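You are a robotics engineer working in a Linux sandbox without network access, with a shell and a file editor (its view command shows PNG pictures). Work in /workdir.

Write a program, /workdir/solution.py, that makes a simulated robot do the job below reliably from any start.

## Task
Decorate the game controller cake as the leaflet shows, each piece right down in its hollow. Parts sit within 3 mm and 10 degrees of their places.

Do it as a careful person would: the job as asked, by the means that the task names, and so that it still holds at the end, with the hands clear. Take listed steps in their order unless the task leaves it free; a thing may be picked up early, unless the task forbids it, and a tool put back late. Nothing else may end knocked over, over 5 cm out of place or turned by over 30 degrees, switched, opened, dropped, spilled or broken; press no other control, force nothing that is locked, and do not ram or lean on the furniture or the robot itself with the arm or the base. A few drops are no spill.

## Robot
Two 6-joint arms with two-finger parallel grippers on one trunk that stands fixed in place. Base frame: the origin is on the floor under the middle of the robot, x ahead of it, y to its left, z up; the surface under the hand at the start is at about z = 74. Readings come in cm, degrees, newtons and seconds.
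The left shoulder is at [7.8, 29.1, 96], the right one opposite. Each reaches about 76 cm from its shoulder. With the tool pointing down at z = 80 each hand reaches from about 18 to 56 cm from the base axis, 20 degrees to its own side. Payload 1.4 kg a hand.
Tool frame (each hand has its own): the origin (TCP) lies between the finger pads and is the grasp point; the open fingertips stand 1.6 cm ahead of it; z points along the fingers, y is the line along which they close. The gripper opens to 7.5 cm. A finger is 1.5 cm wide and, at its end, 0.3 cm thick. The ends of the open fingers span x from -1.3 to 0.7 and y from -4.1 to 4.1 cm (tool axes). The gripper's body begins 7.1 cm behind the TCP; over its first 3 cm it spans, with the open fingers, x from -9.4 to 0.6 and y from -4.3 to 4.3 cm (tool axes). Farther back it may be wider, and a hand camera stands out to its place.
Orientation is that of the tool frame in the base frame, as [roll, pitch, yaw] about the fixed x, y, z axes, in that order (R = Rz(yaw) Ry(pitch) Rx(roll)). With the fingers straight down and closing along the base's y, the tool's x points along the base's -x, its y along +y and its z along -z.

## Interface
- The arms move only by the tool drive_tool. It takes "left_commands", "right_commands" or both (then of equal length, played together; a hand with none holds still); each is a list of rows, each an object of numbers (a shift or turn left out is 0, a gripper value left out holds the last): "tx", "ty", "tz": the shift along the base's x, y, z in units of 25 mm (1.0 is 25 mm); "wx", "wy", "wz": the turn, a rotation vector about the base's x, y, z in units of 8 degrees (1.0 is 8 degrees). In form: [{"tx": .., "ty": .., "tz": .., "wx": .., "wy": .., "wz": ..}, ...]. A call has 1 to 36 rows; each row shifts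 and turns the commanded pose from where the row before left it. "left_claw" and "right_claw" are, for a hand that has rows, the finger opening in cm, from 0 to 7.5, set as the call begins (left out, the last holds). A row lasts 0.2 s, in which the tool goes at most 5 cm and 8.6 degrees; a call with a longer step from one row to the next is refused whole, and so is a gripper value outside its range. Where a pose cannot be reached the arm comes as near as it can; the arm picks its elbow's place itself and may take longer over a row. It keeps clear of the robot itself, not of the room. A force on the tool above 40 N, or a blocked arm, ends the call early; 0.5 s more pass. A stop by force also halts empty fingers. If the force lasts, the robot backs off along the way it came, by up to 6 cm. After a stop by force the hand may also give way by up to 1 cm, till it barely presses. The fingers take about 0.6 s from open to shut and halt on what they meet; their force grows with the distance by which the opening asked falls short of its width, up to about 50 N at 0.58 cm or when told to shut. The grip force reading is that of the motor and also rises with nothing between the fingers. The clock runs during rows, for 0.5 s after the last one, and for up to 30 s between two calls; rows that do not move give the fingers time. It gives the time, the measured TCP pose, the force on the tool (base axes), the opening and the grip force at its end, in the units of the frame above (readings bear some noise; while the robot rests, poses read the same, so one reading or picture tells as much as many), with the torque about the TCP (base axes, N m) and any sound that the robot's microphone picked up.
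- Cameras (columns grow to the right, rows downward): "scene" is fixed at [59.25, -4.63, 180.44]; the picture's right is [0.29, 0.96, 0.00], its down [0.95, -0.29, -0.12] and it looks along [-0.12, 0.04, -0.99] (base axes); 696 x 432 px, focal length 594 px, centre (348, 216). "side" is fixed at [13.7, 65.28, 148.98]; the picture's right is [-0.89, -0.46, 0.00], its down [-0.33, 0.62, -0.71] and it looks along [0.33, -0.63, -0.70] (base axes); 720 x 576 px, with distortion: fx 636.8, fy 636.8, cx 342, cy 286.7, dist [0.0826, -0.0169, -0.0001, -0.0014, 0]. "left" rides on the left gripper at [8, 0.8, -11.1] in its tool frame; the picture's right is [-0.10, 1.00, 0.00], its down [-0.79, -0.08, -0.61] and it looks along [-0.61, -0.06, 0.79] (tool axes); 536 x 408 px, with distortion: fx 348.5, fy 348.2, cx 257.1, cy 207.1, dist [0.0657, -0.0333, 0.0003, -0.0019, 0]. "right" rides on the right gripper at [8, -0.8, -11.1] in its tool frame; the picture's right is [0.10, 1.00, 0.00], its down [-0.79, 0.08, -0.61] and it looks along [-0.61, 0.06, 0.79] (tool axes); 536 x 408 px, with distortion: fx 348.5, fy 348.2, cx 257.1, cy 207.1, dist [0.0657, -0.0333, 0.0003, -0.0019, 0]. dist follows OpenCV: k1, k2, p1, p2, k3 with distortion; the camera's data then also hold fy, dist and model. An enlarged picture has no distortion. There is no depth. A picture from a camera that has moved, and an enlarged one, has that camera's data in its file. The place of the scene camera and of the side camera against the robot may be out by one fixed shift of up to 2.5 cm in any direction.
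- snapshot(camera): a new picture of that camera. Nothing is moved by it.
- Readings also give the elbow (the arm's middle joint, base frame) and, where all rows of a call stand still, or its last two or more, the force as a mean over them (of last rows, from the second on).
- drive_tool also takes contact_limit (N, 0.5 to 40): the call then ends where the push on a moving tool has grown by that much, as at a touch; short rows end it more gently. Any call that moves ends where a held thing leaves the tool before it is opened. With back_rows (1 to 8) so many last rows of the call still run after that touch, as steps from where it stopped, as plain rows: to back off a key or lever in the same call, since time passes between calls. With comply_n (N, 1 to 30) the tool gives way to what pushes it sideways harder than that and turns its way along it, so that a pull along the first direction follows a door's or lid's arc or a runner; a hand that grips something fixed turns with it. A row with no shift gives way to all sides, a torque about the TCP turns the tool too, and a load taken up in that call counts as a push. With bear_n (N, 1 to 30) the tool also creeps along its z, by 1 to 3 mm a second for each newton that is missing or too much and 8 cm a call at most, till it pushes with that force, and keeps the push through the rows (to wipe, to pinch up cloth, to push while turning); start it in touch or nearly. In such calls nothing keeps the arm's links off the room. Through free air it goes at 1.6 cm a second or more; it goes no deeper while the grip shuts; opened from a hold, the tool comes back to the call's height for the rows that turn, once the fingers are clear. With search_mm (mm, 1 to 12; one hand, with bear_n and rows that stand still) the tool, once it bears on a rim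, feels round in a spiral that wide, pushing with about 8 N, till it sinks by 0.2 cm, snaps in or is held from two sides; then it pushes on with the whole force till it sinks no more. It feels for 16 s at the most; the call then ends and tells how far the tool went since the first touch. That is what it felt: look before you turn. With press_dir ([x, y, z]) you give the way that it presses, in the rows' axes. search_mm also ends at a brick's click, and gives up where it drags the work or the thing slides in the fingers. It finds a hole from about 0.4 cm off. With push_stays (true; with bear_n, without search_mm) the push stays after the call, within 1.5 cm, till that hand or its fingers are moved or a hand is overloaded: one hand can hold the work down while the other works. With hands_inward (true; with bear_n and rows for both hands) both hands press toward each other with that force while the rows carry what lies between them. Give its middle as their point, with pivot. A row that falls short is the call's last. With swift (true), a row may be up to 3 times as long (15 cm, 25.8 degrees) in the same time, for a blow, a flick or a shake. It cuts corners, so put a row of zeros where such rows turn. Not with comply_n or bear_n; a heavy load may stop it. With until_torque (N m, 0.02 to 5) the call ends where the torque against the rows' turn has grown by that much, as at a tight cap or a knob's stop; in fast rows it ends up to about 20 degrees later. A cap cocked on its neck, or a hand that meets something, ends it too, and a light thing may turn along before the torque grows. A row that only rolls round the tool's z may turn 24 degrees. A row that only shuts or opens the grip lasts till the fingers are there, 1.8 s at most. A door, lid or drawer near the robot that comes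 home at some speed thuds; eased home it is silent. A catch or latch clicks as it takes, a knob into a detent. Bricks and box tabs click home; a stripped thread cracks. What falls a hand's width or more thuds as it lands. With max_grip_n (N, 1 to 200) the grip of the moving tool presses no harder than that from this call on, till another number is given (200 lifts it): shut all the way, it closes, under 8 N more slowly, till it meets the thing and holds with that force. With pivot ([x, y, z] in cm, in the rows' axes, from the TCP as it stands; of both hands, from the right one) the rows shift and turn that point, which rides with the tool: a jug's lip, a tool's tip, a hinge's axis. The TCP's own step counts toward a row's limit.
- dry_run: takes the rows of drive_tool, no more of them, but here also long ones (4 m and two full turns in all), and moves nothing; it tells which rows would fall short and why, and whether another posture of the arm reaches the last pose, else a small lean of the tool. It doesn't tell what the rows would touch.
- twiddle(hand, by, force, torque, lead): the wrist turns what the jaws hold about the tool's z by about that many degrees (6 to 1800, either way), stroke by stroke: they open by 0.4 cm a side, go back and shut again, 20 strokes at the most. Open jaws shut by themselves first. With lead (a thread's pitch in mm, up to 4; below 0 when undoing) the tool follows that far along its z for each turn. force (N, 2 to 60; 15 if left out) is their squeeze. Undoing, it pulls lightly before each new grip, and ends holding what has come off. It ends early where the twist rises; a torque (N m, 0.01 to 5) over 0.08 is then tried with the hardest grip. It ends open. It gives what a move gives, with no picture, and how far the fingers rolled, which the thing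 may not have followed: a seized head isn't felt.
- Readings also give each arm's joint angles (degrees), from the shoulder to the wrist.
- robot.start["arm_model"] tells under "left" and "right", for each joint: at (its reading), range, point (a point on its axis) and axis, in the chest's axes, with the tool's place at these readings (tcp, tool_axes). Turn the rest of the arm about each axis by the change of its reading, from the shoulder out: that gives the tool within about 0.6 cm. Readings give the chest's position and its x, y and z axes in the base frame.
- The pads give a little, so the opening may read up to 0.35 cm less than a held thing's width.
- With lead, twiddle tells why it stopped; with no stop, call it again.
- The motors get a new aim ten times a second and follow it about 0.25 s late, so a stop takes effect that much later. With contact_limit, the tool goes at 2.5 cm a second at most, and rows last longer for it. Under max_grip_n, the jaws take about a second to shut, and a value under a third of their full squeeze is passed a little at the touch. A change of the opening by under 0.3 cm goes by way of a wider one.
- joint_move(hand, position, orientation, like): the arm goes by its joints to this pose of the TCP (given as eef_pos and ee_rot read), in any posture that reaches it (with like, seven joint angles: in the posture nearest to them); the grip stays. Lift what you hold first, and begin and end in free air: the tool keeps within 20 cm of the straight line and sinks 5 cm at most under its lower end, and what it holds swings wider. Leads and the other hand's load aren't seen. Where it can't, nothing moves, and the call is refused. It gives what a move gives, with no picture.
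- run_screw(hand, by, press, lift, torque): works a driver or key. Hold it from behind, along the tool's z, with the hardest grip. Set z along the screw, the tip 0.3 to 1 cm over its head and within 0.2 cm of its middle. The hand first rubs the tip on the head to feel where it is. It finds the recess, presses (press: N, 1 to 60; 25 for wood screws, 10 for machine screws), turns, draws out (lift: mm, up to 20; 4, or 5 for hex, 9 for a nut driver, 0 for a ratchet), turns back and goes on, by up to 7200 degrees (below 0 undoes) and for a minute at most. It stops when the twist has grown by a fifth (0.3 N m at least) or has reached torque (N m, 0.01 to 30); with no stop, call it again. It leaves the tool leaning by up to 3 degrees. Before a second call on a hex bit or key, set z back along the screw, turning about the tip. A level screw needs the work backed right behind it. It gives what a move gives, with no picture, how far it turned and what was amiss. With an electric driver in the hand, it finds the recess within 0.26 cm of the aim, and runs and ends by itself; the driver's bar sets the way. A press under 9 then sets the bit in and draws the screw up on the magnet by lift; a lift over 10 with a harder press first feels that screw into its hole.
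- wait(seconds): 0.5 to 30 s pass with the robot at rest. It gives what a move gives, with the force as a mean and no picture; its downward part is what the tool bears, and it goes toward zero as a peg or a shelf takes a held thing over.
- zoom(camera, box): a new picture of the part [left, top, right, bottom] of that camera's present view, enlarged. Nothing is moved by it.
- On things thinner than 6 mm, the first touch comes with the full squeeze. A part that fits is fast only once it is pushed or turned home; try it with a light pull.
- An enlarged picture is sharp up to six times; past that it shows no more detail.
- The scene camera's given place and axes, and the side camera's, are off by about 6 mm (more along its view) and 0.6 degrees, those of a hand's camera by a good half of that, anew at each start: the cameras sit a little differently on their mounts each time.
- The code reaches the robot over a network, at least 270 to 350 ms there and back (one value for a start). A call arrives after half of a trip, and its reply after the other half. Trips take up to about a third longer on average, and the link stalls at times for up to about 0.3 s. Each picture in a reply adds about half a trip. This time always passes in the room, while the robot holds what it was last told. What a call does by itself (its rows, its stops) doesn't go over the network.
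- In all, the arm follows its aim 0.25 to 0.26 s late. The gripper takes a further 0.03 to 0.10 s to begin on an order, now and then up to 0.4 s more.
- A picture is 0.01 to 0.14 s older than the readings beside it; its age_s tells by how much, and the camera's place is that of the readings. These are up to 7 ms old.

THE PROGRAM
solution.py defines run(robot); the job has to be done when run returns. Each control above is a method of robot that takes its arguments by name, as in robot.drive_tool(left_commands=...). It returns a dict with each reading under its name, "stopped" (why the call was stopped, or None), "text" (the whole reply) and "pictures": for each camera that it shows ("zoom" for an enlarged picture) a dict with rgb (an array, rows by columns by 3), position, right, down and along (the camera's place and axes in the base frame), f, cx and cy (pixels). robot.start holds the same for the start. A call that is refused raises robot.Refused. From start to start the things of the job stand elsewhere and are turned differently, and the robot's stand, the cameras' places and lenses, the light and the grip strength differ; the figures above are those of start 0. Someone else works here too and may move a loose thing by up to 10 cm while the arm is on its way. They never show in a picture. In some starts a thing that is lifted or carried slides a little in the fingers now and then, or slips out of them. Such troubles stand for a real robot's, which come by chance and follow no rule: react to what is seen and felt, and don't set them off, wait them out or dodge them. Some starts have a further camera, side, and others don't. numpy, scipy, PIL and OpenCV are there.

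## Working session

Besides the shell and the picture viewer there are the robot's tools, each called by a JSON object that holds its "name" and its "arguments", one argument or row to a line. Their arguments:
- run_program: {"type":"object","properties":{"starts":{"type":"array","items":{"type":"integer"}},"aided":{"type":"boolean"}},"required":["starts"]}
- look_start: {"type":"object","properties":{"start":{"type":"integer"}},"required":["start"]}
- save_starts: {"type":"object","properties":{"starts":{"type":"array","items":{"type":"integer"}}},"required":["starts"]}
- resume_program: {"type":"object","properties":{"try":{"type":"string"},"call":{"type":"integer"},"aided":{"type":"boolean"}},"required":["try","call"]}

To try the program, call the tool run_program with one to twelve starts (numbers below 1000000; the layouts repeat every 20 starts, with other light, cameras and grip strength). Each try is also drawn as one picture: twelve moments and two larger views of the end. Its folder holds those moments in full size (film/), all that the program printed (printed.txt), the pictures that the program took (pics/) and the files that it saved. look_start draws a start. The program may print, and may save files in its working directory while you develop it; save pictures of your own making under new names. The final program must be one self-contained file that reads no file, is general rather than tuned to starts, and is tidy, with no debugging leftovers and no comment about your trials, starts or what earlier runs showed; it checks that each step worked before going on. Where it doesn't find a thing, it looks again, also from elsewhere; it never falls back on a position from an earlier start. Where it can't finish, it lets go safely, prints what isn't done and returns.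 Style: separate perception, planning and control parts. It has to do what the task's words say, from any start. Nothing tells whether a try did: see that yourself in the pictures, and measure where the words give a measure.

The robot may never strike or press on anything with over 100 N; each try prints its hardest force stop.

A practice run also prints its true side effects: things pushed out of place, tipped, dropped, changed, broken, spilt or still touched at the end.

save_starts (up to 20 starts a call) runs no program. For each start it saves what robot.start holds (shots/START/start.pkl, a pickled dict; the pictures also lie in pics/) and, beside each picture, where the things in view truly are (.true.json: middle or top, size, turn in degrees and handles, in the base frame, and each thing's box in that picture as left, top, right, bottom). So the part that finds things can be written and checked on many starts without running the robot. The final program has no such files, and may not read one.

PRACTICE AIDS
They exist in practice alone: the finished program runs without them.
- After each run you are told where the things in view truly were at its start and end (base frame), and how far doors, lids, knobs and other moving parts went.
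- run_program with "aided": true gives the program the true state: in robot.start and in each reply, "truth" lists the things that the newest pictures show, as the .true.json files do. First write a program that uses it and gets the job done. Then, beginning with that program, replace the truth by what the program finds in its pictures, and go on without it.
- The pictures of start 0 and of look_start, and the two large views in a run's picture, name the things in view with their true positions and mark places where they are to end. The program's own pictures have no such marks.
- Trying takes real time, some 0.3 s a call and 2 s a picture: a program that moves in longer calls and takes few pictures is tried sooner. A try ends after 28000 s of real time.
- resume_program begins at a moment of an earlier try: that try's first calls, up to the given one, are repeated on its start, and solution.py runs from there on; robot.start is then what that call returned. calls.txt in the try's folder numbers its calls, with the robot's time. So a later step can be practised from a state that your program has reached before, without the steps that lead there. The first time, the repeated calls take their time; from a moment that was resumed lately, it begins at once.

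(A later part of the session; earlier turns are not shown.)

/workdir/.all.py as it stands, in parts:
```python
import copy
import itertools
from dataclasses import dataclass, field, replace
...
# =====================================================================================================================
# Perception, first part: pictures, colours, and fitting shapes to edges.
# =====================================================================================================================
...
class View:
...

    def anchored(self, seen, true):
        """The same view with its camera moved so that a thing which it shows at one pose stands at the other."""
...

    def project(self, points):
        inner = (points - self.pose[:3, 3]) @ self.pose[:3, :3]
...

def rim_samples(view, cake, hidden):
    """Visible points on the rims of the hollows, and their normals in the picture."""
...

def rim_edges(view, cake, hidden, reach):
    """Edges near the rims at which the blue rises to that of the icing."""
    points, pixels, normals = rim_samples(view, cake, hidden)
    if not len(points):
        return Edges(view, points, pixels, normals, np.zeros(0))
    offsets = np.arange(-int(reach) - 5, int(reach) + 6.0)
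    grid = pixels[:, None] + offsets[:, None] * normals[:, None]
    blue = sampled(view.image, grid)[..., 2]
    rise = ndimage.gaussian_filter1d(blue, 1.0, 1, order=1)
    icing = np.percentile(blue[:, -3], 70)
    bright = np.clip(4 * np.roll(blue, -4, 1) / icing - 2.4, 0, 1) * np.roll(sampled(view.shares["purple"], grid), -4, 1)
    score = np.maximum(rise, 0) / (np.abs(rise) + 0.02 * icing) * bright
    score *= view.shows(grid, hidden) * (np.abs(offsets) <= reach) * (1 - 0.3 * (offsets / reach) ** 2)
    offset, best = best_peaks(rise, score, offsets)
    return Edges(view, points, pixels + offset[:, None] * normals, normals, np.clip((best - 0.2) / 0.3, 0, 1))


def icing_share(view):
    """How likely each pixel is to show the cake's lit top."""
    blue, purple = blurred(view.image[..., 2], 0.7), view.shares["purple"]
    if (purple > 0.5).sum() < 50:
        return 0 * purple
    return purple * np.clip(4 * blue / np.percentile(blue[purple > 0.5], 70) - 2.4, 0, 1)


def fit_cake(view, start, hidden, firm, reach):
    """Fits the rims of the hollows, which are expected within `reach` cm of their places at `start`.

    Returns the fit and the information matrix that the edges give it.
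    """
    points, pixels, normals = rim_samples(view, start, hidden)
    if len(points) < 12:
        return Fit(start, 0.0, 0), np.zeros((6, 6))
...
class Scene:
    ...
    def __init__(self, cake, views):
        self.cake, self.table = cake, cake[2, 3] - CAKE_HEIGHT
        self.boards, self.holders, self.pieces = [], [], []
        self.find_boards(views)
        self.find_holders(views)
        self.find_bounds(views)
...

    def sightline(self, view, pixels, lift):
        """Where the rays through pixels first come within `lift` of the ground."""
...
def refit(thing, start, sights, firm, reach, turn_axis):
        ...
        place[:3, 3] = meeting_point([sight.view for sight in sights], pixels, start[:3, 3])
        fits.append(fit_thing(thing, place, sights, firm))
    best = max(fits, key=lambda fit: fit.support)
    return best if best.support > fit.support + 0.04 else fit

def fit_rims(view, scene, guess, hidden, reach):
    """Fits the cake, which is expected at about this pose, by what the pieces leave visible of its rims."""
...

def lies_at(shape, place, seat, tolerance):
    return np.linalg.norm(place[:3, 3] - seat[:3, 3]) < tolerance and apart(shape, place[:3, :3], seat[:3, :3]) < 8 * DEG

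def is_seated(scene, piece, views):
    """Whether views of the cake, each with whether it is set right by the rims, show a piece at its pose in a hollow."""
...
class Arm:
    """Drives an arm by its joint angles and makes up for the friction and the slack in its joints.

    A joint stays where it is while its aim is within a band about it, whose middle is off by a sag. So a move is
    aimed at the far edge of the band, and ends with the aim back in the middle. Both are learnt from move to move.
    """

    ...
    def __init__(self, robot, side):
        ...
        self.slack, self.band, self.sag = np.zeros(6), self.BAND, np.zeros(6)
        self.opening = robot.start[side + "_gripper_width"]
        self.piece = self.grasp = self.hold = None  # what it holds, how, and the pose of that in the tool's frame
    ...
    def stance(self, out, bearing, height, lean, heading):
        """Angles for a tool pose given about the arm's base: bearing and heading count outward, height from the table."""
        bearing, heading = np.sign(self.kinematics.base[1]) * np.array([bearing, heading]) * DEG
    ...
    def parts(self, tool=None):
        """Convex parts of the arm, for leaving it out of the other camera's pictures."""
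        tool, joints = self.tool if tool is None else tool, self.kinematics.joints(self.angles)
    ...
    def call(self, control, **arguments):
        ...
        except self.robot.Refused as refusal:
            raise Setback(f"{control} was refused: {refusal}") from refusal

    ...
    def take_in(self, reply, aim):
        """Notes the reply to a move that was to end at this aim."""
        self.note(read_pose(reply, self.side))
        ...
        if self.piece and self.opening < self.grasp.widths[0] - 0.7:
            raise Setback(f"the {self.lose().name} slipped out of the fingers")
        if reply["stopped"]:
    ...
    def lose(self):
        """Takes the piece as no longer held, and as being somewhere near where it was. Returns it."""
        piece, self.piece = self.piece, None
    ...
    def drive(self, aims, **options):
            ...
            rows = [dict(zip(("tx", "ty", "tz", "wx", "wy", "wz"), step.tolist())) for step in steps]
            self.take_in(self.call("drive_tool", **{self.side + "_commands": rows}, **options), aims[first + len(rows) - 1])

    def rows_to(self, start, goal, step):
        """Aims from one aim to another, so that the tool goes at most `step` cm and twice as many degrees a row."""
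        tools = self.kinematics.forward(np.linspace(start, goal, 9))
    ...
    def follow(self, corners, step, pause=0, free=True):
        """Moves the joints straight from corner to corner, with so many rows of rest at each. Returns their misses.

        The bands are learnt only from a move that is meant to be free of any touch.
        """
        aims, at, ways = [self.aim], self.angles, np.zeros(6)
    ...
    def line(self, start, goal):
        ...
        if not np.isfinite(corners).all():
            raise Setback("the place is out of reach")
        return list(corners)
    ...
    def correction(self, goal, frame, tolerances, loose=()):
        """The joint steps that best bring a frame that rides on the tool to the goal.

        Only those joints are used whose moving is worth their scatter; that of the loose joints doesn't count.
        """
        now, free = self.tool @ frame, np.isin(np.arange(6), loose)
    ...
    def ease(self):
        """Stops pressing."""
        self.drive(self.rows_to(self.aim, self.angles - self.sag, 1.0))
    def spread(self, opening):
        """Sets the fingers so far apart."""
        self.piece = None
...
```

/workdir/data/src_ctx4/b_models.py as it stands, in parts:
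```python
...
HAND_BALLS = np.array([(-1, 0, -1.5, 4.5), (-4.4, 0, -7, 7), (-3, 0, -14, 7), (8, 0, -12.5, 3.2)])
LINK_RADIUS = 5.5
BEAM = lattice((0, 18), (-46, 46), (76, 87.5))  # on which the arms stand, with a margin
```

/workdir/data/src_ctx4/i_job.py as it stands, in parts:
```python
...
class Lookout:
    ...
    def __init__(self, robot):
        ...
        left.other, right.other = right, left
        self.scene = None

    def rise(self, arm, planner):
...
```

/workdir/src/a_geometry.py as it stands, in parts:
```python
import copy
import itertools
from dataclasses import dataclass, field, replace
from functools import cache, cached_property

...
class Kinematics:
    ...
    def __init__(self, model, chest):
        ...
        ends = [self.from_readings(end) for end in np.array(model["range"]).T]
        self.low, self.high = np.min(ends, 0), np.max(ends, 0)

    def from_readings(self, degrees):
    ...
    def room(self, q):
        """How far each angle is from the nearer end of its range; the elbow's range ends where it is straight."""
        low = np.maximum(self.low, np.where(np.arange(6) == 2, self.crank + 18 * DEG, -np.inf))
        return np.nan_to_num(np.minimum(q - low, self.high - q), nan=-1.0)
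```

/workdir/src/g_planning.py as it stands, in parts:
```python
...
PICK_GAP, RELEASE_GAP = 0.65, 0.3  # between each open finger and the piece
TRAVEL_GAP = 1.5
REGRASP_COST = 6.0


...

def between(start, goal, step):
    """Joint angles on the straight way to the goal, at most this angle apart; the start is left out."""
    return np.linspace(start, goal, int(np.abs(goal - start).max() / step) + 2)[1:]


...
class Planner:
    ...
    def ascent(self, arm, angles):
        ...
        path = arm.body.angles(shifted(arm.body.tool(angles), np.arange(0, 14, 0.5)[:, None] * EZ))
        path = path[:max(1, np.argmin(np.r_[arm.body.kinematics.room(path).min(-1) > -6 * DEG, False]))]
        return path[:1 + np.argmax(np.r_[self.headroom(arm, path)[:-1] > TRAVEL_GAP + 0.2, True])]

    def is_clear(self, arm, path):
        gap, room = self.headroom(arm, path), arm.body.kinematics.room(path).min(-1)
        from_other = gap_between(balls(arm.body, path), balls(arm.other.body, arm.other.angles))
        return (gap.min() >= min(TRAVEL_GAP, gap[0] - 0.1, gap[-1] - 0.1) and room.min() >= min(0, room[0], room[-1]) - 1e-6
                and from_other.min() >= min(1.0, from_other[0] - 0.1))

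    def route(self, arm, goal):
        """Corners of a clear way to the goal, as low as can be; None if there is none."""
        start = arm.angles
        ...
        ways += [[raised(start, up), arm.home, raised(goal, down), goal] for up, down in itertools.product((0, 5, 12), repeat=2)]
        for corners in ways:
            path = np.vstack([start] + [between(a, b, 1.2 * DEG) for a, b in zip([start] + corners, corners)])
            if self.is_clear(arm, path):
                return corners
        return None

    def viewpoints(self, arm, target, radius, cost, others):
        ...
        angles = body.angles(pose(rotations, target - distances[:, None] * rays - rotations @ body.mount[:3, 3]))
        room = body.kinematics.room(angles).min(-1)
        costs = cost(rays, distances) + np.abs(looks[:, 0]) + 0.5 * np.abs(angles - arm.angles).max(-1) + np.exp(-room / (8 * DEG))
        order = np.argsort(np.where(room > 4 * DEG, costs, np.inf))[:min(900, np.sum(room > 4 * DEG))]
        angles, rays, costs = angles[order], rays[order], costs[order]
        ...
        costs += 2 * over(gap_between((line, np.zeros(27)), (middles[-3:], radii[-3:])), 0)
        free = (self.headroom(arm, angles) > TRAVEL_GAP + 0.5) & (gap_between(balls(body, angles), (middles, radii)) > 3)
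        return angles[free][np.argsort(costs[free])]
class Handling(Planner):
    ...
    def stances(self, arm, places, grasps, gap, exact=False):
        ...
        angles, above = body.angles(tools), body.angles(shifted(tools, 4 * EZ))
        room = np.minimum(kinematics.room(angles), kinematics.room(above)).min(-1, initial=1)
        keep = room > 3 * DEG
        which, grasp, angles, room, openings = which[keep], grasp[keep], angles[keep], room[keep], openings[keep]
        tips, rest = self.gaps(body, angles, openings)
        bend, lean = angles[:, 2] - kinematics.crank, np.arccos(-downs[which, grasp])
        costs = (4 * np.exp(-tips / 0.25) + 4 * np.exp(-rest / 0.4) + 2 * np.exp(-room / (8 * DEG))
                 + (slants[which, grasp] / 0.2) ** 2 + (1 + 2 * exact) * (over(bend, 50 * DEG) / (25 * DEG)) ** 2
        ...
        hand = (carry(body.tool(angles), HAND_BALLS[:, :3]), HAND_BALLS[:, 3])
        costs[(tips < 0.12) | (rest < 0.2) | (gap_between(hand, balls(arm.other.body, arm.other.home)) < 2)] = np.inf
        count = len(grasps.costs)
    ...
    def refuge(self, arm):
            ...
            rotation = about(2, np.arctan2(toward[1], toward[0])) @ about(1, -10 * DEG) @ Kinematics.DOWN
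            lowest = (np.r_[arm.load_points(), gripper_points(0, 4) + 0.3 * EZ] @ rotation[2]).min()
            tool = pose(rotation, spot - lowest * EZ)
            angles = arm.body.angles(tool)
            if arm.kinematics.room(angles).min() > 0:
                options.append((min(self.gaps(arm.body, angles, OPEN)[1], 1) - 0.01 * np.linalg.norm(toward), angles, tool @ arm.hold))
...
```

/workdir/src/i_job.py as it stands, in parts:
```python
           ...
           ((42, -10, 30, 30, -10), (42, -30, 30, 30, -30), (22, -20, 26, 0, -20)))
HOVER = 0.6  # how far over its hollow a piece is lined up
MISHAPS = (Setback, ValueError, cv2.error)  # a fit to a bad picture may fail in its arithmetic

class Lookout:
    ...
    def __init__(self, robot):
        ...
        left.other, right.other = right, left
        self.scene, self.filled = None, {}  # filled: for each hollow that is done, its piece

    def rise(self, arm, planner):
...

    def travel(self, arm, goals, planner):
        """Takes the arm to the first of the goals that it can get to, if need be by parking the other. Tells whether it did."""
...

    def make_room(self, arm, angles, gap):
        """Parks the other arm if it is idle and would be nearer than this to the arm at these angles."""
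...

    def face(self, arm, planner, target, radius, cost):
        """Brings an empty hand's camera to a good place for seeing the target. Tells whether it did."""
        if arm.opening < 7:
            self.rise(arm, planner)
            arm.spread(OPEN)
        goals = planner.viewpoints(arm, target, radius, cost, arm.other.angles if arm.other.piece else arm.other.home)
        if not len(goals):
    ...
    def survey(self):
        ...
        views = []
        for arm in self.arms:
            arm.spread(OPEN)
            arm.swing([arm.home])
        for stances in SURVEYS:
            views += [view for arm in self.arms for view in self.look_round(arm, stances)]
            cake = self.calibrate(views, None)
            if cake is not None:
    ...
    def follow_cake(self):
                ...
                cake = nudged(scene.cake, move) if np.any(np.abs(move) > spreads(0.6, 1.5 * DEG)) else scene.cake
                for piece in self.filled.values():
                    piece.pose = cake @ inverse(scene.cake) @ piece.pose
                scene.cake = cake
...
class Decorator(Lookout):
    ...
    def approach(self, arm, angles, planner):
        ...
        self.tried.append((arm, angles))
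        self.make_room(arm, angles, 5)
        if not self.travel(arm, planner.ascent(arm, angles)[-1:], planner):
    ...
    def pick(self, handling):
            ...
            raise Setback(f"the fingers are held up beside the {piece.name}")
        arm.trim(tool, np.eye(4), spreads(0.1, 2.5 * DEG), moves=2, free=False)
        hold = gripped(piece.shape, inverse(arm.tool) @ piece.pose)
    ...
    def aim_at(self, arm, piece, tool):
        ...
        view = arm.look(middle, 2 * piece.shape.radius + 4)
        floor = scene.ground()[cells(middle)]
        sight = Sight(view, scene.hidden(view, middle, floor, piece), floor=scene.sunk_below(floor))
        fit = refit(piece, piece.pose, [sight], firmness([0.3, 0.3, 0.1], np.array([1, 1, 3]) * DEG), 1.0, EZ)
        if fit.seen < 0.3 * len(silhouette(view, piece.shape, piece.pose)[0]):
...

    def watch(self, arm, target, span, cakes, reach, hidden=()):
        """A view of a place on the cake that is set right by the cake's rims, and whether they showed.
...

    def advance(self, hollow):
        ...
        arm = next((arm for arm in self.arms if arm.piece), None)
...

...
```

```bash
cd /workdir && cp -r src data/src_ctx5 && python - <<'E'
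import re
def sub(f,a,b,n=1):
    s=open(f).read(); assert s.count(a)>=1,(f,a); 
    assert n==0 or s.count(a)==n,(f,a,s.count(a)); open(f,'w').write(s.replace(a,b))
A='src/a_geometry.py'
sub(A,'''        self.low, self.high = np.min(ends, 0), np.max(ends, 0)
''','''        self.low, self.high = np.min(ends, 0) + 2 * DEG, np.max(ends, 0) - 2 * DEG
        self.low[2] = max(self.low[2], self.crank + 18 * DEG)  # the elbow is never to be straight
''')
sub(A,'''        """How far each angle is from the nearer end of its range; the elbow's range ends where it is straight."""
        low = np.maximum(self.low, np.where(np.arange(6) == 2, self.crank + 18 * DEG, -np.inf))
        return np.nan_to_num(np.minimum(q - low, self.high - q), nan=-1.0)''','''        """How far the angles are from the nearest end of their ranges."""
        return np.nan_to_num(np.minimum(q - self.low, self.high - q), nan=-1.0).min(-1)

    def limited(self, q):
        return np.clip(q, self.low, self.high)''')
G='src/g_planning.py'
sub(G,'''        path = path[:max(1, np.argmin(np.r_[arm.body.kinematics.room(path).min(-1) > -6 * DEG, False]))]
''','''        path = arm.kinematics.limited(path[:max(1, np.argmin(np.r_[arm.kinematics.room(path) > -8 * DEG, False]))])
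''')
sub(G,'''        gap, room = self.headroom(arm, path), arm.body.kinematics.room(path).min(-1)
''','''        gap, room = self.headroom(arm, path), arm.kinematics.room(path)
''')
sub(G,'''from_other.min() >= min(1.0, from_other[0] - 0.1))''','''from_other.min() >= min(ARM_GAP, from_other[0] - 0.3))''')
sub(G,'''    def route(self, arm, goal):
        """Corners of a clear way to the goal, as low as can be; None if there is none."""''','''    def routes(self, arm, goal):
        """Corners of the clear ways to the goal, the lowest first."""''')
sub(G,'''        for corners in ways:
            path = np.vstack([start] + [between(a, b, 1.2 * DEG) for a, b in zip([start] + corners, corners)])
            if self.is_clear(arm, path):
                return corners
        return None
''','''        ways = (arm.kinematics.limited(corners) for corners in ways)
        return (corners for corners in ways if self.is_clear(arm, path_along(start, corners, 1.2 * DEG)))
''')
sub(G,'''def between(start, goal, step):
    """Joint angles on the straight way to the goal, at most this angle apart; the start is left out."""
    return np.linspace(start, goal, int(np.abs(goal - start).max() / step) + 2)[1:]
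''','''def path_along(start, corners, step):
    """Joint angles on the straight ways from the start through the corners, at most this angle apart."""
    legs = [np.linspace(a, b, int(np.abs(b - a).max() / step) + 2)[1:] for a, b in zip([start, *corners], corners)]
    return np.vstack([start, *legs])
''')
sub(G,'''TRAVEL_GAP = 1.5
''','''TRAVEL_GAP, ARM_GAP = 1.5, 4.5  # between a travelling arm and the things, and between the arms
''')
sub(G,'''        room = body.kinematics.room(angles).min(-1)
''','''        room = body.kinematics.room(angles)
''')
sub(G,'''np.exp(-room / (8 * DEG))
        order = np.argsort(np.where(room > 4 * DEG, costs, np.inf))[:min(900, np.sum(room > 4 * DEG))]''','''np.exp(-room / (6 * DEG))
        order = np.argsort(np.where(room > 2.5 * DEG, costs, np.inf))[:min(900, np.sum(room > 2.5 * DEG))]''')
sub(G,'''(gap_between(balls(body, angles), (middles, radii)) > 3)''','''(gap_between(balls(body, angles), (middles, radii)) > ARM_GAP + 2.5)''')
sub(G,'''        room = np.minimum(kinematics.room(angles), kinematics.room(above)).min(-1, initial=1)
        keep = room > 3 * DEG
''','''        room = np.minimum(kinematics.room(angles), kinematics.room(above))
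        keep = room > 2 * DEG
''')
sub(G,'''2 * np.exp(-room / (8 * DEG))''','''2 * np.exp(-room / (6 * DEG))''')
sub(G,'''balls(arm.other.body, arm.other.home)) < 2)]''','''balls(arm.other.body, arm.other.home)) < ARM_GAP + 0.5)]''')
sub(G,'''arm.kinematics.room(angles).min() > 0''','''arm.kinematics.room(angles) > 0''')
sub(G,'''np.r_[arm.load_points(), gripper_points(0, 4) + 0.3 * EZ]''','''np.r_[arm.load_points(), gripper_points(0, 4) + 0.3 * EZ]''')
E
cat > src/h_control.py <<'E'

# =====================================================================================================================
# Control: driving one arm, its gripper and its camera.
# =====================================================================================================================


class Arm:
    """Drives an arm by its joint angles and makes up for the friction and the slack in its joints.

    A joint stays where it is while its aim is within a band about it, whose middle is off by a sag. So a move is
    aimed at the far edge of the band, and ends with the aim back in the middle. Both are learnt from move to move.
    """

    BAND = np.array([0.46, 0.35, 0.45, 0.7, 0.89, 0.91]) * DEG  # half widths without a load
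    GROWTH = np.array([0, 0.025, 0.019, 0.06, 0, 0]) * DEG  # of these, for each cm that the hand is out from the joint
    SCATTER = np.array([0.12, 0.27, 0.35, 0.27, 0.1, 0.15]) * DEG  # of where a joint stops
    PLAY = np.array([0.17, 0.1, 0.1, 0.1, 0.1, 0.13]) * DEG
    GRIP_FORCE = 22

    def __init__(self, robot, side):
        self.robot, self.side, self.other = robot, side, None
        self.body = Body(side, robot.start)
        self.kinematics = self.body.kinematics
        lens = robot.start["pictures"][side]
        self.picture_size, self.focal, self.centre = np.array(lens["rgb"].shape[1::-1]), lens["f"], (lens["cx"], lens["cy"])
        self.read = self.aim = self.kinematics.solve(read_pose(robot.start, side))
        self.adrift = True  # whether the aim that the robot holds is known only roughly
        self.slack, self.widening, self.sag = np.zeros((3, 6))
        self.opening = robot.start[side + "_gripper_width"]
        self.piece = self.grasp = self.hold = None  # what it holds, how, and the pose of that in the tool's frame
        self.home = self.stance(18, 5, 24, 5, 5)

    def stance(self, out, bearing, height, lean, heading):
        """Angles for a tool pose given about the arm's base: bearing and heading count outward, height from the table."""
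        bearing, heading = np.sign(self.kinematics.base[1]) * np.array([bearing, heading]) * DEG
        position = self.kinematics.base * [1, 1, 0] + [out * np.cos(bearing), out * np.sin(bearing), TABLE_LEVEL + height]
        return self.kinematics.solve(pose(about(2, heading) @ about(1, -lean * DEG) @ Kinematics.DOWN, position))

    @property
    def angles(self):
        return self.read - self.slack * self.body.slack()

    @property
    def tool(self):
        return self.body.tool(self.angles)

    def load_points(self):
        return carry(self.hold, self.piece.shape.points) if self.piece else np.zeros((0, 3))

    def parts(self, tool=None):
        """Convex parts of the arm, for leaving it out of the other camera's pictures."""
        tool, joints = self.tool if tool is None else tool, self.kinematics.joints(self.angles)
        ball = rounded_box(np.full(3, 2 * LINK_RADIUS), LINK_RADIUS)
        return ([carry(tool, part) for part in gripper_parts(self.opening) + [CAMERA_BOX]]
                + [np.r_[ball + start, ball + end] for start, end in zip(joints, joints[1:])])

    def band(self, angles):
        arms = carry(self.kinematics.forward(angles), [HAND_MIDDLE]) - self.kinematics.joints(angles)[:3]
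        levers = np.abs(arms @ about(2, angles[0])[:, 0])
        return self.BAND + self.GROWTH * np.r_[0, levers, 0, 0] + self.widening

    def call(self, control, **arguments):
        try:
            return getattr(self.robot, control)(**arguments)
        except self.robot.Refused as refusal:
            raise Setback(f"{control} was refused: {refusal}") from refusal

    def note(self, tool):
        read = self.kinematics.solve(tool)
        self.slack = np.clip(self.slack + (read - self.read) / self.PLAY, -1, 1)
        self.read = read

    def take_in(self, reply, aim):
        """Notes the reply to a move that was to end at this aim."""
        self.note(read_pose(reply, self.side))
        self.opening, self.aim = reply[self.side + "_gripper_width"], aim
        hindrance = reply["stopped"] or "out of reach" in reply["text"] and "it can go no farther"
        if hindrance:
            self.aim, self.adrift = self.kinematics.limited(self.read), True
        if self.piece and self.opening < self.grasp.widths[0] - 0.7:
            raise Setback(f"the {self.lose().name} slipped out of the fingers")
        if hindrance:
            raise Setback(f"the {self.side} arm was stopped: {hindrance}")

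    def lose(self):
        """Takes the piece as no longer held, and as being somewhere near where it was. Returns it."""
        piece, self.piece = self.piece, None
        piece.pose, piece.sure = self.tool @ self.hold, False
        return piece

    def commands(self, aims):
        """The argument that has the robot go through these joint aims, a row for each."""
        tools = self.kinematics.forward([self.aim, *aims])
        steps = [difference(to, start) / np.repeat([2.5, 8 * DEG], 3) for start, to in zip(tools, tools[1:])]
        return {self.side + "_commands": [dict(zip(("tx", "ty", "tz", "wx", "wy", "wz"), step.tolist())) for step in steps]}

    def drive(self, aims, **options):
        for first in range(0, len(aims), 36):
            batch = self.kinematics.limited(aims[first:first + 36])
            self.take_in(self.call("drive_tool", **self.commands(batch), **options), batch[-1])

    def can_follow(self, corners):
        """Whether the robot would let the arm go this way."""
        path = path_along(self.aim, corners, 4 * DEG)
        aims = self.kinematics.limited(path[:0:-(1 + len(path) // 36)][::-1])
        return "fall short" not in self.call("dry_run", **self.commands(aims))["text"]

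    def rows_to(self, start, goal, step):
        """Aims from one aim to another, so that the tool goes at most `step` cm and twice as many degrees a row."""
        tools = self.kinematics.forward(np.linspace(start, goal, 9))
        moves = 8 * np.array([difference(to, at) for at, to in zip(tools, tools[1:])])
        size = max(np.linalg.norm(moves[:, :3], axis=1).max(), np.linalg.norm(moves[:, 3:], axis=1).max() / DEG / 2,
                   np.abs(goal - start).max() / DEG / 2)
        return list(np.linspace(start, goal, int(size / step) + 2)[1:])

    def follow(self, corners, step, pause=0, free=True):
        """Moves the joints straight from corner to corner, with so many rows of rest at each.

        The bands are learnt only from a move that is meant to be free of any touch.
        """
        aims, at, ways = [self.aim], self.angles, np.zeros(6)
        for corner in corners:
            turned = (np.abs(corner - at) > 0.005 * DEG) & (np.sign(corner - at) != ways)
            ways = np.where(turned, np.sign(corner - at), ways)
            if turned.any():
                aims += self.rows_to(aims[-1], at - self.sag + ways * self.band(at) * np.where(turned, 0.8, 1), 3.5)
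            aims += self.rows_to(aims[-1], corner - self.sag + ways * self.band(corner), step)
            aims, at = aims + [aims[-1]] * pause, corner
        self.drive(aims[1:] + [aims[-1]] * (2 - pause) + self.rows_to(aims[-1], at - self.sag, 3.5))
        if free and not self.adrift and self.kinematics.room(at) > 1.5 * DEG:
            lesson = np.clip(self.angles - at, -0.8 * DEG, 0.8 * DEG)
            self.sag = np.clip(self.sag + 0.2 * lesson * (ways != 0), -1.5 * DEG, 1.5 * DEG)
            self.widening = np.clip(self.widening - 0.08 * lesson * ways, -0.3 * DEG, 0.6 * DEG)

    def swing(self, corners):
        """A long move through free air, after which the robot is told its aim anew if that is in doubt."""
        self.follow(corners, 3.0 if self.piece else 3.8, 1)
        if self.adrift or np.abs(self.angles - corners[-1]).max() > 3 * DEG:
            tool = self.kinematics.forward(self.aim)
            turned = Rotation.from_matrix(tool[:3, :3]).as_euler("xyz", degrees=True)
            with suppress(self.robot.Refused):
                self.take_in(self.robot.joint_move(hand=self.side, position=tool[:3, 3].tolist(), orientation=turned.tolist(),
                                                   like=self.kinematics.to_readings(self.aim).tolist()), self.aim)
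                self.adrift = False
                self.follow(corners[-1:], 1.5)

    def slide(self, tool, step=1.2, free=True):
        """Takes the tool straight to a pose."""
        move = difference(tool, self.tool)
        parts = np.linspace(0, 1, int(np.linalg.norm(move[:3]) / 1.5) + 2)[1:]
        corners = self.body.angles(np.array([nudged(self.tool, part * move) for part in parts]))
        if self.kinematics.room(corners).min() < -1.5 * DEG:
            raise Setback("the place is out of reach")
        self.follow(corners, step, free=free)

    def correction(self, goal, frame, tolerances, loose=()):
        """The joint steps that best bring a frame that rides on the tool to the goal.

        Only those joints are used whose moving is worth their scatter; that of the loose joints doesn't count.
        """
        now, free = self.tool @ frame, np.isin(np.arange(6), loose)
        miss = difference(goal, now) / tolerances
        slopes = np.array([difference(self.body.tool(self.angles + 1e-3 * way) @ frame, now) for way in np.eye(6)]).T
        slopes, options = slopes / 1e-3 / tolerances[:, None], []
        for chosen in itertools.product((False, True), repeat=6):
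            used = np.array(chosen) | free
            step = used * np.linalg.lstsq(np.r_[slopes * used, np.eye(6) / (15 * DEG)], np.r_[miss, np.zeros(6)], rcond=None)[0]
            scatter = np.sum((slopes * (used & ~free) * self.SCATTER / 2) ** 2)
            options.append((np.sum((slopes @ step - miss) ** 2) + scatter + 0.7 * np.any(used & ~free), step))
        return min(options, key=lambda option: option[0])[1]

    def trim(self, tool, tolerances):
        """Brings the tool to within tolerances of a pose nearby."""
        for _ in range(2):
            step = self.correction(tool, np.eye(4), tolerances)
            if step.any():
                self.follow([self.angles + 0.85 * step], 1.0, free=False)

    def lever(self):
        """How far the tool sinks for each radian of the shoulder."""
        return np.linalg.norm(self.tool[:2, 3] - self.kinematics.base[:2])

    def line_up(self, goal, frame, tolerances):
        """Brings a frame that rides on the tool to where a dip lowers it onto the goal. Returns the number of moves."""
        for count in range(7):
            step = self.correction(goal, frame, tolerances, [SHOULDER])
            height = step[SHOULDER] * self.lever()
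            step[SHOULDER] = 0 if 0.6 * HOVER < height < 1.6 * HOVER else (height - HOVER) / self.lever()
            if not step.any():
                break
            self.follow([self.angles + (1 if abs(step).max() > 1.5 * DEG else 0.85) * step], 1.0, free=height > 0.4 * HOVER)
        return count

    def dip(self, depth):
        """Lowers the tool, or lifts it, by the shoulder alone, which keeps it on a known arc."""
        self.follow([self.angles + depth / self.lever() * np.eye(6)[SHOULDER]], 0.25, free=False)

    def ease(self):
        """Stops pressing."""
        self.drive(self.rows_to(self.aim, self.angles - self.sag, 1.0))

    def spread(self, opening):
        """Sets the fingers so far apart."""
        self.piece = None
        self.drive([self.aim] * 3, **{self.side + "_claw": float(min(opening, OPEN))})

    def shut(self):
        self.drive([self.aim] * 6, **{self.side + "_claw": 0.0}, max_grip_n=self.GRIP_FORCE)

    def look(self, point=None, span=None):
        """A whole view, or one that is enlarged about a point so that it is `span` cm high there."""
        size, pixel, zoom = self.picture_size, self.picture_size / 2, 1.0
        if point is not None:
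            inner = carry(inverse(self.tool @ self.body.mount), [point])[0]
            pixel, zoom = inner[:2] / inner[2] * self.focal + self.centre, np.clip(size[1] * inner[2] / self.focal / span, 1, 6)
        half = size / 2 / zoom
        middle = np.clip(pixel, half, size - half)
        picture = self.call("zoom", camera=self.side, box=np.r_[middle - half, middle + half].tolist())["pictures"]["zoom"]
        self.note(camera_pose(picture) @ inverse(self.body.given_mount))
        return View(picture, self.body, np.r_[self.read, self.slack], self.opening, self.other.parts())
E
python - <<'E'
def sub(f,a,b,n=1):
    s=open(f).read(); assert s.count(a)==n,(f,a,s.count(a)); open(f,'w').write(s.replace(a,b))
sub('/workdir/src/a_geometry.py','import itertools\n','import itertools\nfrom contextlib import suppress\n')
sub('/workdir/src/b_models.py','LINK_RADIUS = 5.5\n','LINK_RADIUS = 5.5\nHAND_MIDDLE = (-3, 0, -12)  # of its weight\n')
sub('/workdir/src/g_planning.py','REGRASP_COST = 6.0\n','HOVER = 0.8  # how far over its hollow a piece is lined up\nREGRASP_COST = 6.0\n')
sub('/workdir/src/i_job.py','HOVER = 0.6  # how far over its hollow a piece is lined up\n','')
E
```

```text
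(no output)
```

```bash
cd /workdir && cat > ed.py <<'E'
def sub(f,a,b,n=1):
    f='/workdir/src/'+[x for x in __import__('os').listdir('/workdir/src') if x.startswith(f+'_')][0]
    s=open(f).read(); assert s.count(a)==n,(f,a,s.count(a)); open(f,'w').write(s.replace(a,b))
def span(f,a,b,new):
    """replace from the start of a up to (not including) b"""
    f='/workdir/src/'+[x for x in __import__('os').listdir('/workdir/src') if x.startswith(f+'_')][0]
    s=open(f).read(); assert s.count(a)==1,(f,a,s.count(a)); i=s.index(a); j=s.index(b,i+1) if b else len(s); open(f,'w').write(s[:i]+new+s[j:])
E
python - <<'E'
from ed import *
span('c','    def anchored(self','    def project','''    def move(self, matrix):
        """Corrects the place of the camera, and of the tool that it rides on."""
        self.pose, self.tool = matrix @ self.pose, matrix @ self.tool

''')
sub('a','import copy\n','')
span('c','def rim_samples','def icing_share','''def rim_edges(view, cake, hidden, reach):
    """Edges near the visible rims of the hollows at which the blue rises to that of the icing."""
    borders = [along_border(rim, view.project(carry(cake, rim)), 2.5) for rim in map(Hollow.rim_points, HOLLOWS)]
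    points, normals = (np.concatenate(column) for column in zip(*borders))
    pixels = view.project(carry(cake, points))
    keep = view.shows(pixels, hidden) & view.shows(pixels + 3 * normals, hidden) & view.shows(pixels - 3 * normals, hidden)
    points, pixels, normals = points[keep], pixels[keep], normals[keep]
    if not keep.any():
        return Edges(view, points, pixels, normals, np.zeros(0))
    offsets = np.arange(-int(reach) - 5, int(reach) + 6.0)
    grid = pixels[:, None] + offsets[:, None] * normals[:, None]
    blue = sampled(view.image, grid)[..., 2]
    rise = ndimage.gaussian_filter1d(blue, 1.0, 1, order=1)
    icing = np.percentile(blue[:, -3], 70)
    bright = np.clip(4 * np.roll(blue, -4, 1) / icing - 2.4, 0, 1) * np.roll(sampled(view.shares["purple"], grid), -4, 1)
    score = np.maximum(rise, 0) / (np.abs(rise) + 0.02 * icing) * bright
    score *= view.shows(grid, hidden) * (np.abs(offsets) <= reach) * (1 - 0.3 * (offsets / reach) ** 2)
    offset, best = best_peaks(rise, score, offsets)
    return Edges(view, points, pixels + offset[:, None] * normals, normals, np.clip((best - 0.2) / 0.3, 0, 1))


def cake_edges(view, cake, hidden, seated, reach):
    """Edges near the rims and, more sparsely, near the seated pieces, each given with its sight and its pose on the cake."""
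    rims = rim_edges(view, cake, hidden, reach)
    rows = [(rims.points, rims.pixels, rims.normals, rims.found)]
    for piece, sight, seat in seated:
        edges = outline_edges(sight, piece, cake @ seat, reach)
        rows.append([column[::4] for column in (carry(seat, edges.points), edges.pixels, edges.normals, edges.found)])
    return Edges(view, *map(np.concatenate, zip(*rows)))


''')
span('c','def fit_cake',None,'''def fit_cake(view, start, hidden, firm, reach, seated=()):
    """Fits the cake, which is expected within `reach` cm of `start`, by its rims and any pieces that sit in it.

    Returns the fit and the information matrix that the edges give it.
    """
    edges = cake_edges(view, start, hidden, seated, 2.5)
    if len(edges.points) < 12:
        return Fit(start, 0.0, 0), np.zeros((6, 6))
    points = carry(start, edges.points)
    scale = view.scale(points.mean(0))
    cake = slid(view, start, best_shift(-icing_share(view), view.project(points), edges.normals, reach * scale))
    for part in (1, 1, 0.6, 0.35, 0.2, 0):
        pixels = max(2.5, part * min(reach / 2, 0.8) * scale)
        edges = cake_edges(view, cake, hidden, seated, pixels)
        cake, _ = settle(cake, [edges], pixels / 2.5, start, firm, np.zeros((1, 3)), [1e6 * np.eye(3)])
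    support, slopes = edges.support(cake, 1.2), edges.slopes(cake)
    return Fit(cake, support.sum() / (len(support) + 5), len(support)), slopes.T @ (slopes * support[:, None]) / 3
''')
sub('e','''        self.boards, self.holders, self.pieces = [], [], []
''','''        self.boards, self.holders, self.pieces = [], [], []
        self.filled = {}  # for each hollow that is done, its piece
''')
sub('e','''        fits.append(fit_thing(thing, place, sights, firm))
''','''        fits.append(fit_thing(thing, place, sights, firm, prior=pose(start[:3, :3], place[:3, 3])))
''')
span('e','def fit_rims','def lies_at','''class Anchor:
    """Sets the views of one camera right by the cake, for as long as that camera moves little."""

    UNKNOWN = 0.35

    def __init__(self, scene):
        self.scene, self.move, self.doubt = scene, np.eye(4), self.UNKNOWN  # the move corrects what the arm reads

    def set_right(self, view):
        scene, level = self.scene, self.scene.cake[2, 3]
        view.move(self.move)
        parts = [clipped(part, -EZ, -level) for piece in scene.pieces for part in piece.parts() if part[:, 2].max() > level]
        hidden = view.mask(parts, 0.22) | view.covered
        seated = [(piece, scene.sight(view, piece, level), inverse(scene.cake) @ piece.pose) for piece in scene.filled.values()
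                  if view.shows(view.project(piece.pose[:3, 3]), view.covered)]
        fit, _ = fit_cake(view, scene.cake, hidden, firmness(self.doubt + 0.08, 0.5 * DEG), 0.2, seated)
        if fit.support < 0.75 or self.doubt == self.UNKNOWN:
            wide, _ = fit_cake(view, scene.cake, hidden, firmness(0.5, 0.7 * DEG), 1.2, seated)
            if wide.support > fit.support + 0.08 and wide.support * wide.seen > max(fit.support * fit.seen + 8, 25):
                fit = wide
        if fit.support > 0.45 and fit.support * fit.seen > 18:
            step = scene.cake @ inverse(fit.place)
            view.move(step)
            self.move, self.doubt = step @ self.move, 0.01
        else:
            self.doubt = min(self.doubt + 0.05, self.UNKNOWN)
        return view


''')
sub('e','''    def sightline(self''','''    def sight(self, view, piece, floor, doubt=0.001, depth_doubt=0.0):
        """A sight of a piece that lies at its pose on this floor."""
        return Sight(view, self.hidden(view, piece.pose[:3, 3], floor, piece), doubt, depth_doubt, self.sunk_below(floor))

    def sightline(self''')
span('e','def is_seated',None,'''def seated_pose(scene, piece, hollow, views):
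    """The pose at which views, each with its doubt, show a piece right down in its hollow; None if they don't."""
    sights = [scene.sight(view, piece, scene.cake[2, 3], doubt, 0.2) for view, doubt in views]
    fit = fit_thing(piece, piece.pose, sights, firmness(0.3, 4 * DEG), 0.3)
    seat = scene.cake @ hollow.seat()
    if fit.support < 0.5 or not lies_at(piece.shape, fit.place, seat, 0.27):
        return None
    return shifted(seat, np.clip(fit.place[:3, 3] - seat[:3, 3], -0.07, 0.07) * [1, 1, 0])
''')

sub('i','''        self.scene, self.filled = None, {}  # filled: for each hollow that is done, its piece
''','''        self.scene = None
''')
span('i','    def travel(self','    def make_room','''    def way(self, arm, goals, planner):
        """Corners of a way that is clear and that the robot allows, to the first goal that has one; None if none has."""
        ways = (corners for goal in goals for corners in itertools.islice(planner.routes(arm, goal), 6))
        return next(filter(arm.can_follow, ways), None)

    def travel(self, arm, goals, planner):
        """Takes the arm to the first of the goals that it can get to, if need be by parking the other. Tells whether it did."""
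        self.rise(arm, planner)
        corners = self.way(arm, goals, planner)
        if corners is None and not arm.other.piece:
            self.park(arm.other)
            corners = self.way(arm, goals, planner)
        if corners is not None:
            arm.swing(corners)
        return corners is not None

    def park(self, arm):
        if np.abs(arm.angles - arm.home).max() > 3 * DEG:
            planner = Planner(self.scene, arm.piece)
            self.rise(arm, planner)
            corners = self.way(arm, [arm.home], planner)
            arm.swing([arm.kinematics.limited(raised(arm.angles, 10)), arm.home] if corners is None else corners)

''')
sub('i','''    def face(self, arm, planner, target, radius, cost):
        """Brings an empty hand's camera to a good place for seeing the target. Tells whether it did."""
''','''    def face(self, arm, planner, target, radius, cost, others=None):
        """Brings an empty hand's camera to a good place for seeing the target. Tells whether it did.

        `others` are the angles that the other arm is going to have, if it is at work.
        """
''')
sub('i','''arm.other.angles if arm.other.piece else arm.other.home)''','''arm.other.home if others is None else others)''')
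sub('i','''        self.make_room(arm, angles, 5)''','''        self.make_room(arm, angles, ARM_GAP + 3)''')
sub('i','''        floor = scene.ground()[cells(middle)]
        sight = Sight(view, scene.hidden(view, middle, floor, piece), floor=scene.sunk_below(floor))
''','''        sight = scene.sight(view, piece, scene.ground()[cells(middle)])
''')
sub('i','''arm.trim(tool, np.eye(4), spreads(0.1, 2.5 * DEG), moves=2, free=False)''','''arm.trim(tool, spreads(0.1, 2.5 * DEG))''')
span('i','    def watch(self','    def advance','''    def measure(self, arm, hollow, anchors):
        """Sees with both cameras where the held piece is over the cake. Returns the cake's pose as the arm should take it."""
        scene, piece, views = self.scene, arm.piece, []
        target = carry(scene.cake, [(*hollow.place, piece.shape.size[2] / 2)])[0]
        for each in (arm, arm.other):
            piece.pose = anchors[arm].move @ arm.tool @ arm.hold
            views.append(anchors[each].set_right(each.look(target, 9 + piece.shape.size[2])))
        if all(anchor.doubt > 0.1 for anchor in anchors.values()):
            self.follow_cake()
            raise Setback("the cake's hollows are not where they were")
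        own, start = views[0], views[0].tool @ arm.hold
        covers = [own.gripper, views[1].mask(arm.parts(own.tool), 0.2)]
        sights = [Sight(view, cover | scene.hidden(view, start[:3, 3], scene.cake[2, 3], piece, False), anchors[each].doubt, 0.3)
                  for view, cover, each in zip(views, covers, (arm, arm.other))]
        fit = refit(piece, start, sights, firmness(0.4, np.array([1.5, 4, 1.5]) * DEG, own.tool[:3, :3]), 1.0, own.tool[:3, 1])
        if max(fit.supports) < 0.55:
            self.check_hold(arm)
            raise Setback(f"the {piece.name} doesn't show clearly in the fingers")
        arm.hold = inverse(own.tool) @ shifted(fit.place, fit.drifts[0])
        anchors[arm].move = fit.place @ inverse(arm.tool @ arm.hold)
        return inverse(anchors[arm].move) @ scene.cake

    def insert(self, arm, handling, angles, place):
        """Sets the held piece into its hollow while the other hand's camera watches, and lets go of it."""
        scene, hollow, piece, planned = self.scene, handling.hollow, arm.piece, arm.body.tool(angles)
        seat = pose((inverse(scene.cake) @ place)[:3, :3], hollow.seat()[:3, 3])
        target, anchors = carry(scene.cake, [(*hollow.place, 0.4)])[0], {each: Anchor(scene) for each in self.arms}
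        self.misfits += 1
        self.approach(arm, angles, handling)
        self.face(arm.other, handling, target, 0.8, looking_down(32, [target - (planned @ arm.body.mount)[:3, 3]], 75), angles)
        inward = unit((arm.kinematics.base - target) * [1, 1, 0])
        offsets = [0.02 * inward] + [0.08 * about(2, (2 * self.misfits + turns) * 140 * DEG) @ inward for turns in (-2, -1)]
        if not any(self.try_entering(arm, hollow, seat, anchors, planned, offset) for offset in offsets):
            raise Setback(f"the {piece.name} won't go into its hollow")
        piece.pose = scene.cake @ seat
        arm.spread(arm.opening + 2 * RELEASE_GAP + 0.1)
        arm.slide(shifted(arm.tool, 1.5 * EZ), 0.5, False)
        self.rise(arm, handling)
        views = [(anchor.set_right(each.look(piece.pose[:3, 3], 9 + piece.shape.size[2])), anchor.doubt) for each, anchor in anchors.items()]
        seated = seated_pose(scene, piece, hollow, views)
        if seated is None:
            raise Setback(f"the {piece.name} doesn't seem to sit right")
        piece.pose, piece.sure, scene.filled[hollow] = seated, True, piece

    def try_entering(self, arm, hollow, seat, anchors, planned, offset):
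        """Lines the held piece up over its hollow and lowers it. Tells whether it went in; lifts it again if not."""
        shape = arm.piece.shape
        foot = pose(position=-shape.size[2] / 2 * seat[2, :3])
        tolerances = spreads([0.04, 0.04, 0.08], np.array([1.5, 1.5, 10 if shape.round else 2.6 / shape.radius]) * DEG)
        for look in range(4):
            cake = self.measure(arm, hollow, anchors)
            rim, frame = cake @ shifted(seat, hollow.depth * EZ) @ foot, arm.hold @ foot
            tool = rim @ inverse(frame)
            room = carry(inverse(cake) @ tool, gripper_points(arm.opening, 4))[:, 2].min()
            if room < min(hollow.depth, 1) - 0.22 or np.linalg.norm(difference(tool, planned)[3:]) > 10 * DEG:
                raise Setback(f"the {arm.piece.name} sits otherwise in the fingers than was planned for")
            start = arm.tool
            moves = arm.line_up(shifted(rim, offset - 0.1 * EZ), frame, tolerances)
            if moves <= 2 * look and np.linalg.norm(difference(arm.tool, start)[:3]) < 0.8:
                break

        def sunk():
            return difference(rim, arm.tool @ frame)[2]

        arm.dip(min(0.7, room) - sunk())
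        if 0.1 < sunk() < ENTERED:
            arm.dip(min(0.8, room + 0.1) - sunk())
        if sunk() > ENTERED and hollow.depth - sunk() > 0.6:
            arm.slide(shifted(arm.tool, (sunk() - min(hollow.depth + 0.2, room)) * EZ), 0.25, False)
        arm.ease()
        if sunk() > max(ENTERED, 0.4 * hollow.depth):
            return True
        arm.dip(-HOVER - sunk())
        return False

''')
sub('i','''MISHAPS = ''','''ENTERED = 0.28  # how far under the rim a piece has to be for being in its hollow
MISHAPS = ''')
sub('i','''        arm = next((arm for arm in self.arms if arm.piece), None)
        if arm:
            arm.ease()
''','''        for arm in self.arms:
            arm.ease()
            if arm.adrift and not arm.other.piece:
                self.park(arm.other)
        arm = next((arm for arm in self.arms if arm.piece), None)
''')
span('i','    def inspect(self','    def decorate','''    def inspect(self):
        """Looks at the whole cake with each hand. A hollow whose piece doesn't show right down in it counts as empty again."""
        scene, middle, views = self.scene, self.scene.cake[:3, 3], []
        for arm in self.arms:
            if self.face(arm, Planner(scene), middle, 4, looking_along(unit(middle - arm.kinematics.base) - 0.7 * EZ, 34)):
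                anchor = Anchor(scene)
                views.append((anchor.set_right(arm.look(middle, 24)), anchor.doubt))
            self.park(arm)
        for hollow, piece in list(scene.filled.items()):
            if views and seated_pose(scene, piece, hollow, views) is None:
                scene.filled.pop(hollow).sure = False

''')
s=open('src/i_job.py').read()
s=s.replace('for piece in self.filled.values():\n                    piece.pose = cake','for piece in scene.filled.values():\n                    piece.pose = cake').replace('self.filled','self.scene.filled')
s=s.replace('if hollow not in job.filled]','if job.scene is None or hollow not in job.scene.filled]')
open('src/i_job.py','w').write(s)
E
grep -n "filled" src/i_job.py
```

```text
141:                for piece in scene.filled.values():
227:        loose = [piece for piece in self.scene.pieces if piece.name == hollow.piece and piece not in self.scene.filled.values()]
346:        piece.pose, piece.sure, scene.filled[hollow] = seated, True, piece
390:            self.scene.filled[hollow] = piece
403:                if hollow in self.scene.filled or not self.advance(hollow):
427:        for hollow, piece in list(scene.filled.items()):
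429:                scene.filled.pop(hollow).sure = False
437:                if not all(hollow in self.scene.filled for hollow in step):
441:            if len(self.scene.filled) == len(HOLLOWS):
454:    undone = [hollow.piece for hollow in HOLLOWS if job.scene is None or hollow not in job.scene.filled]
```

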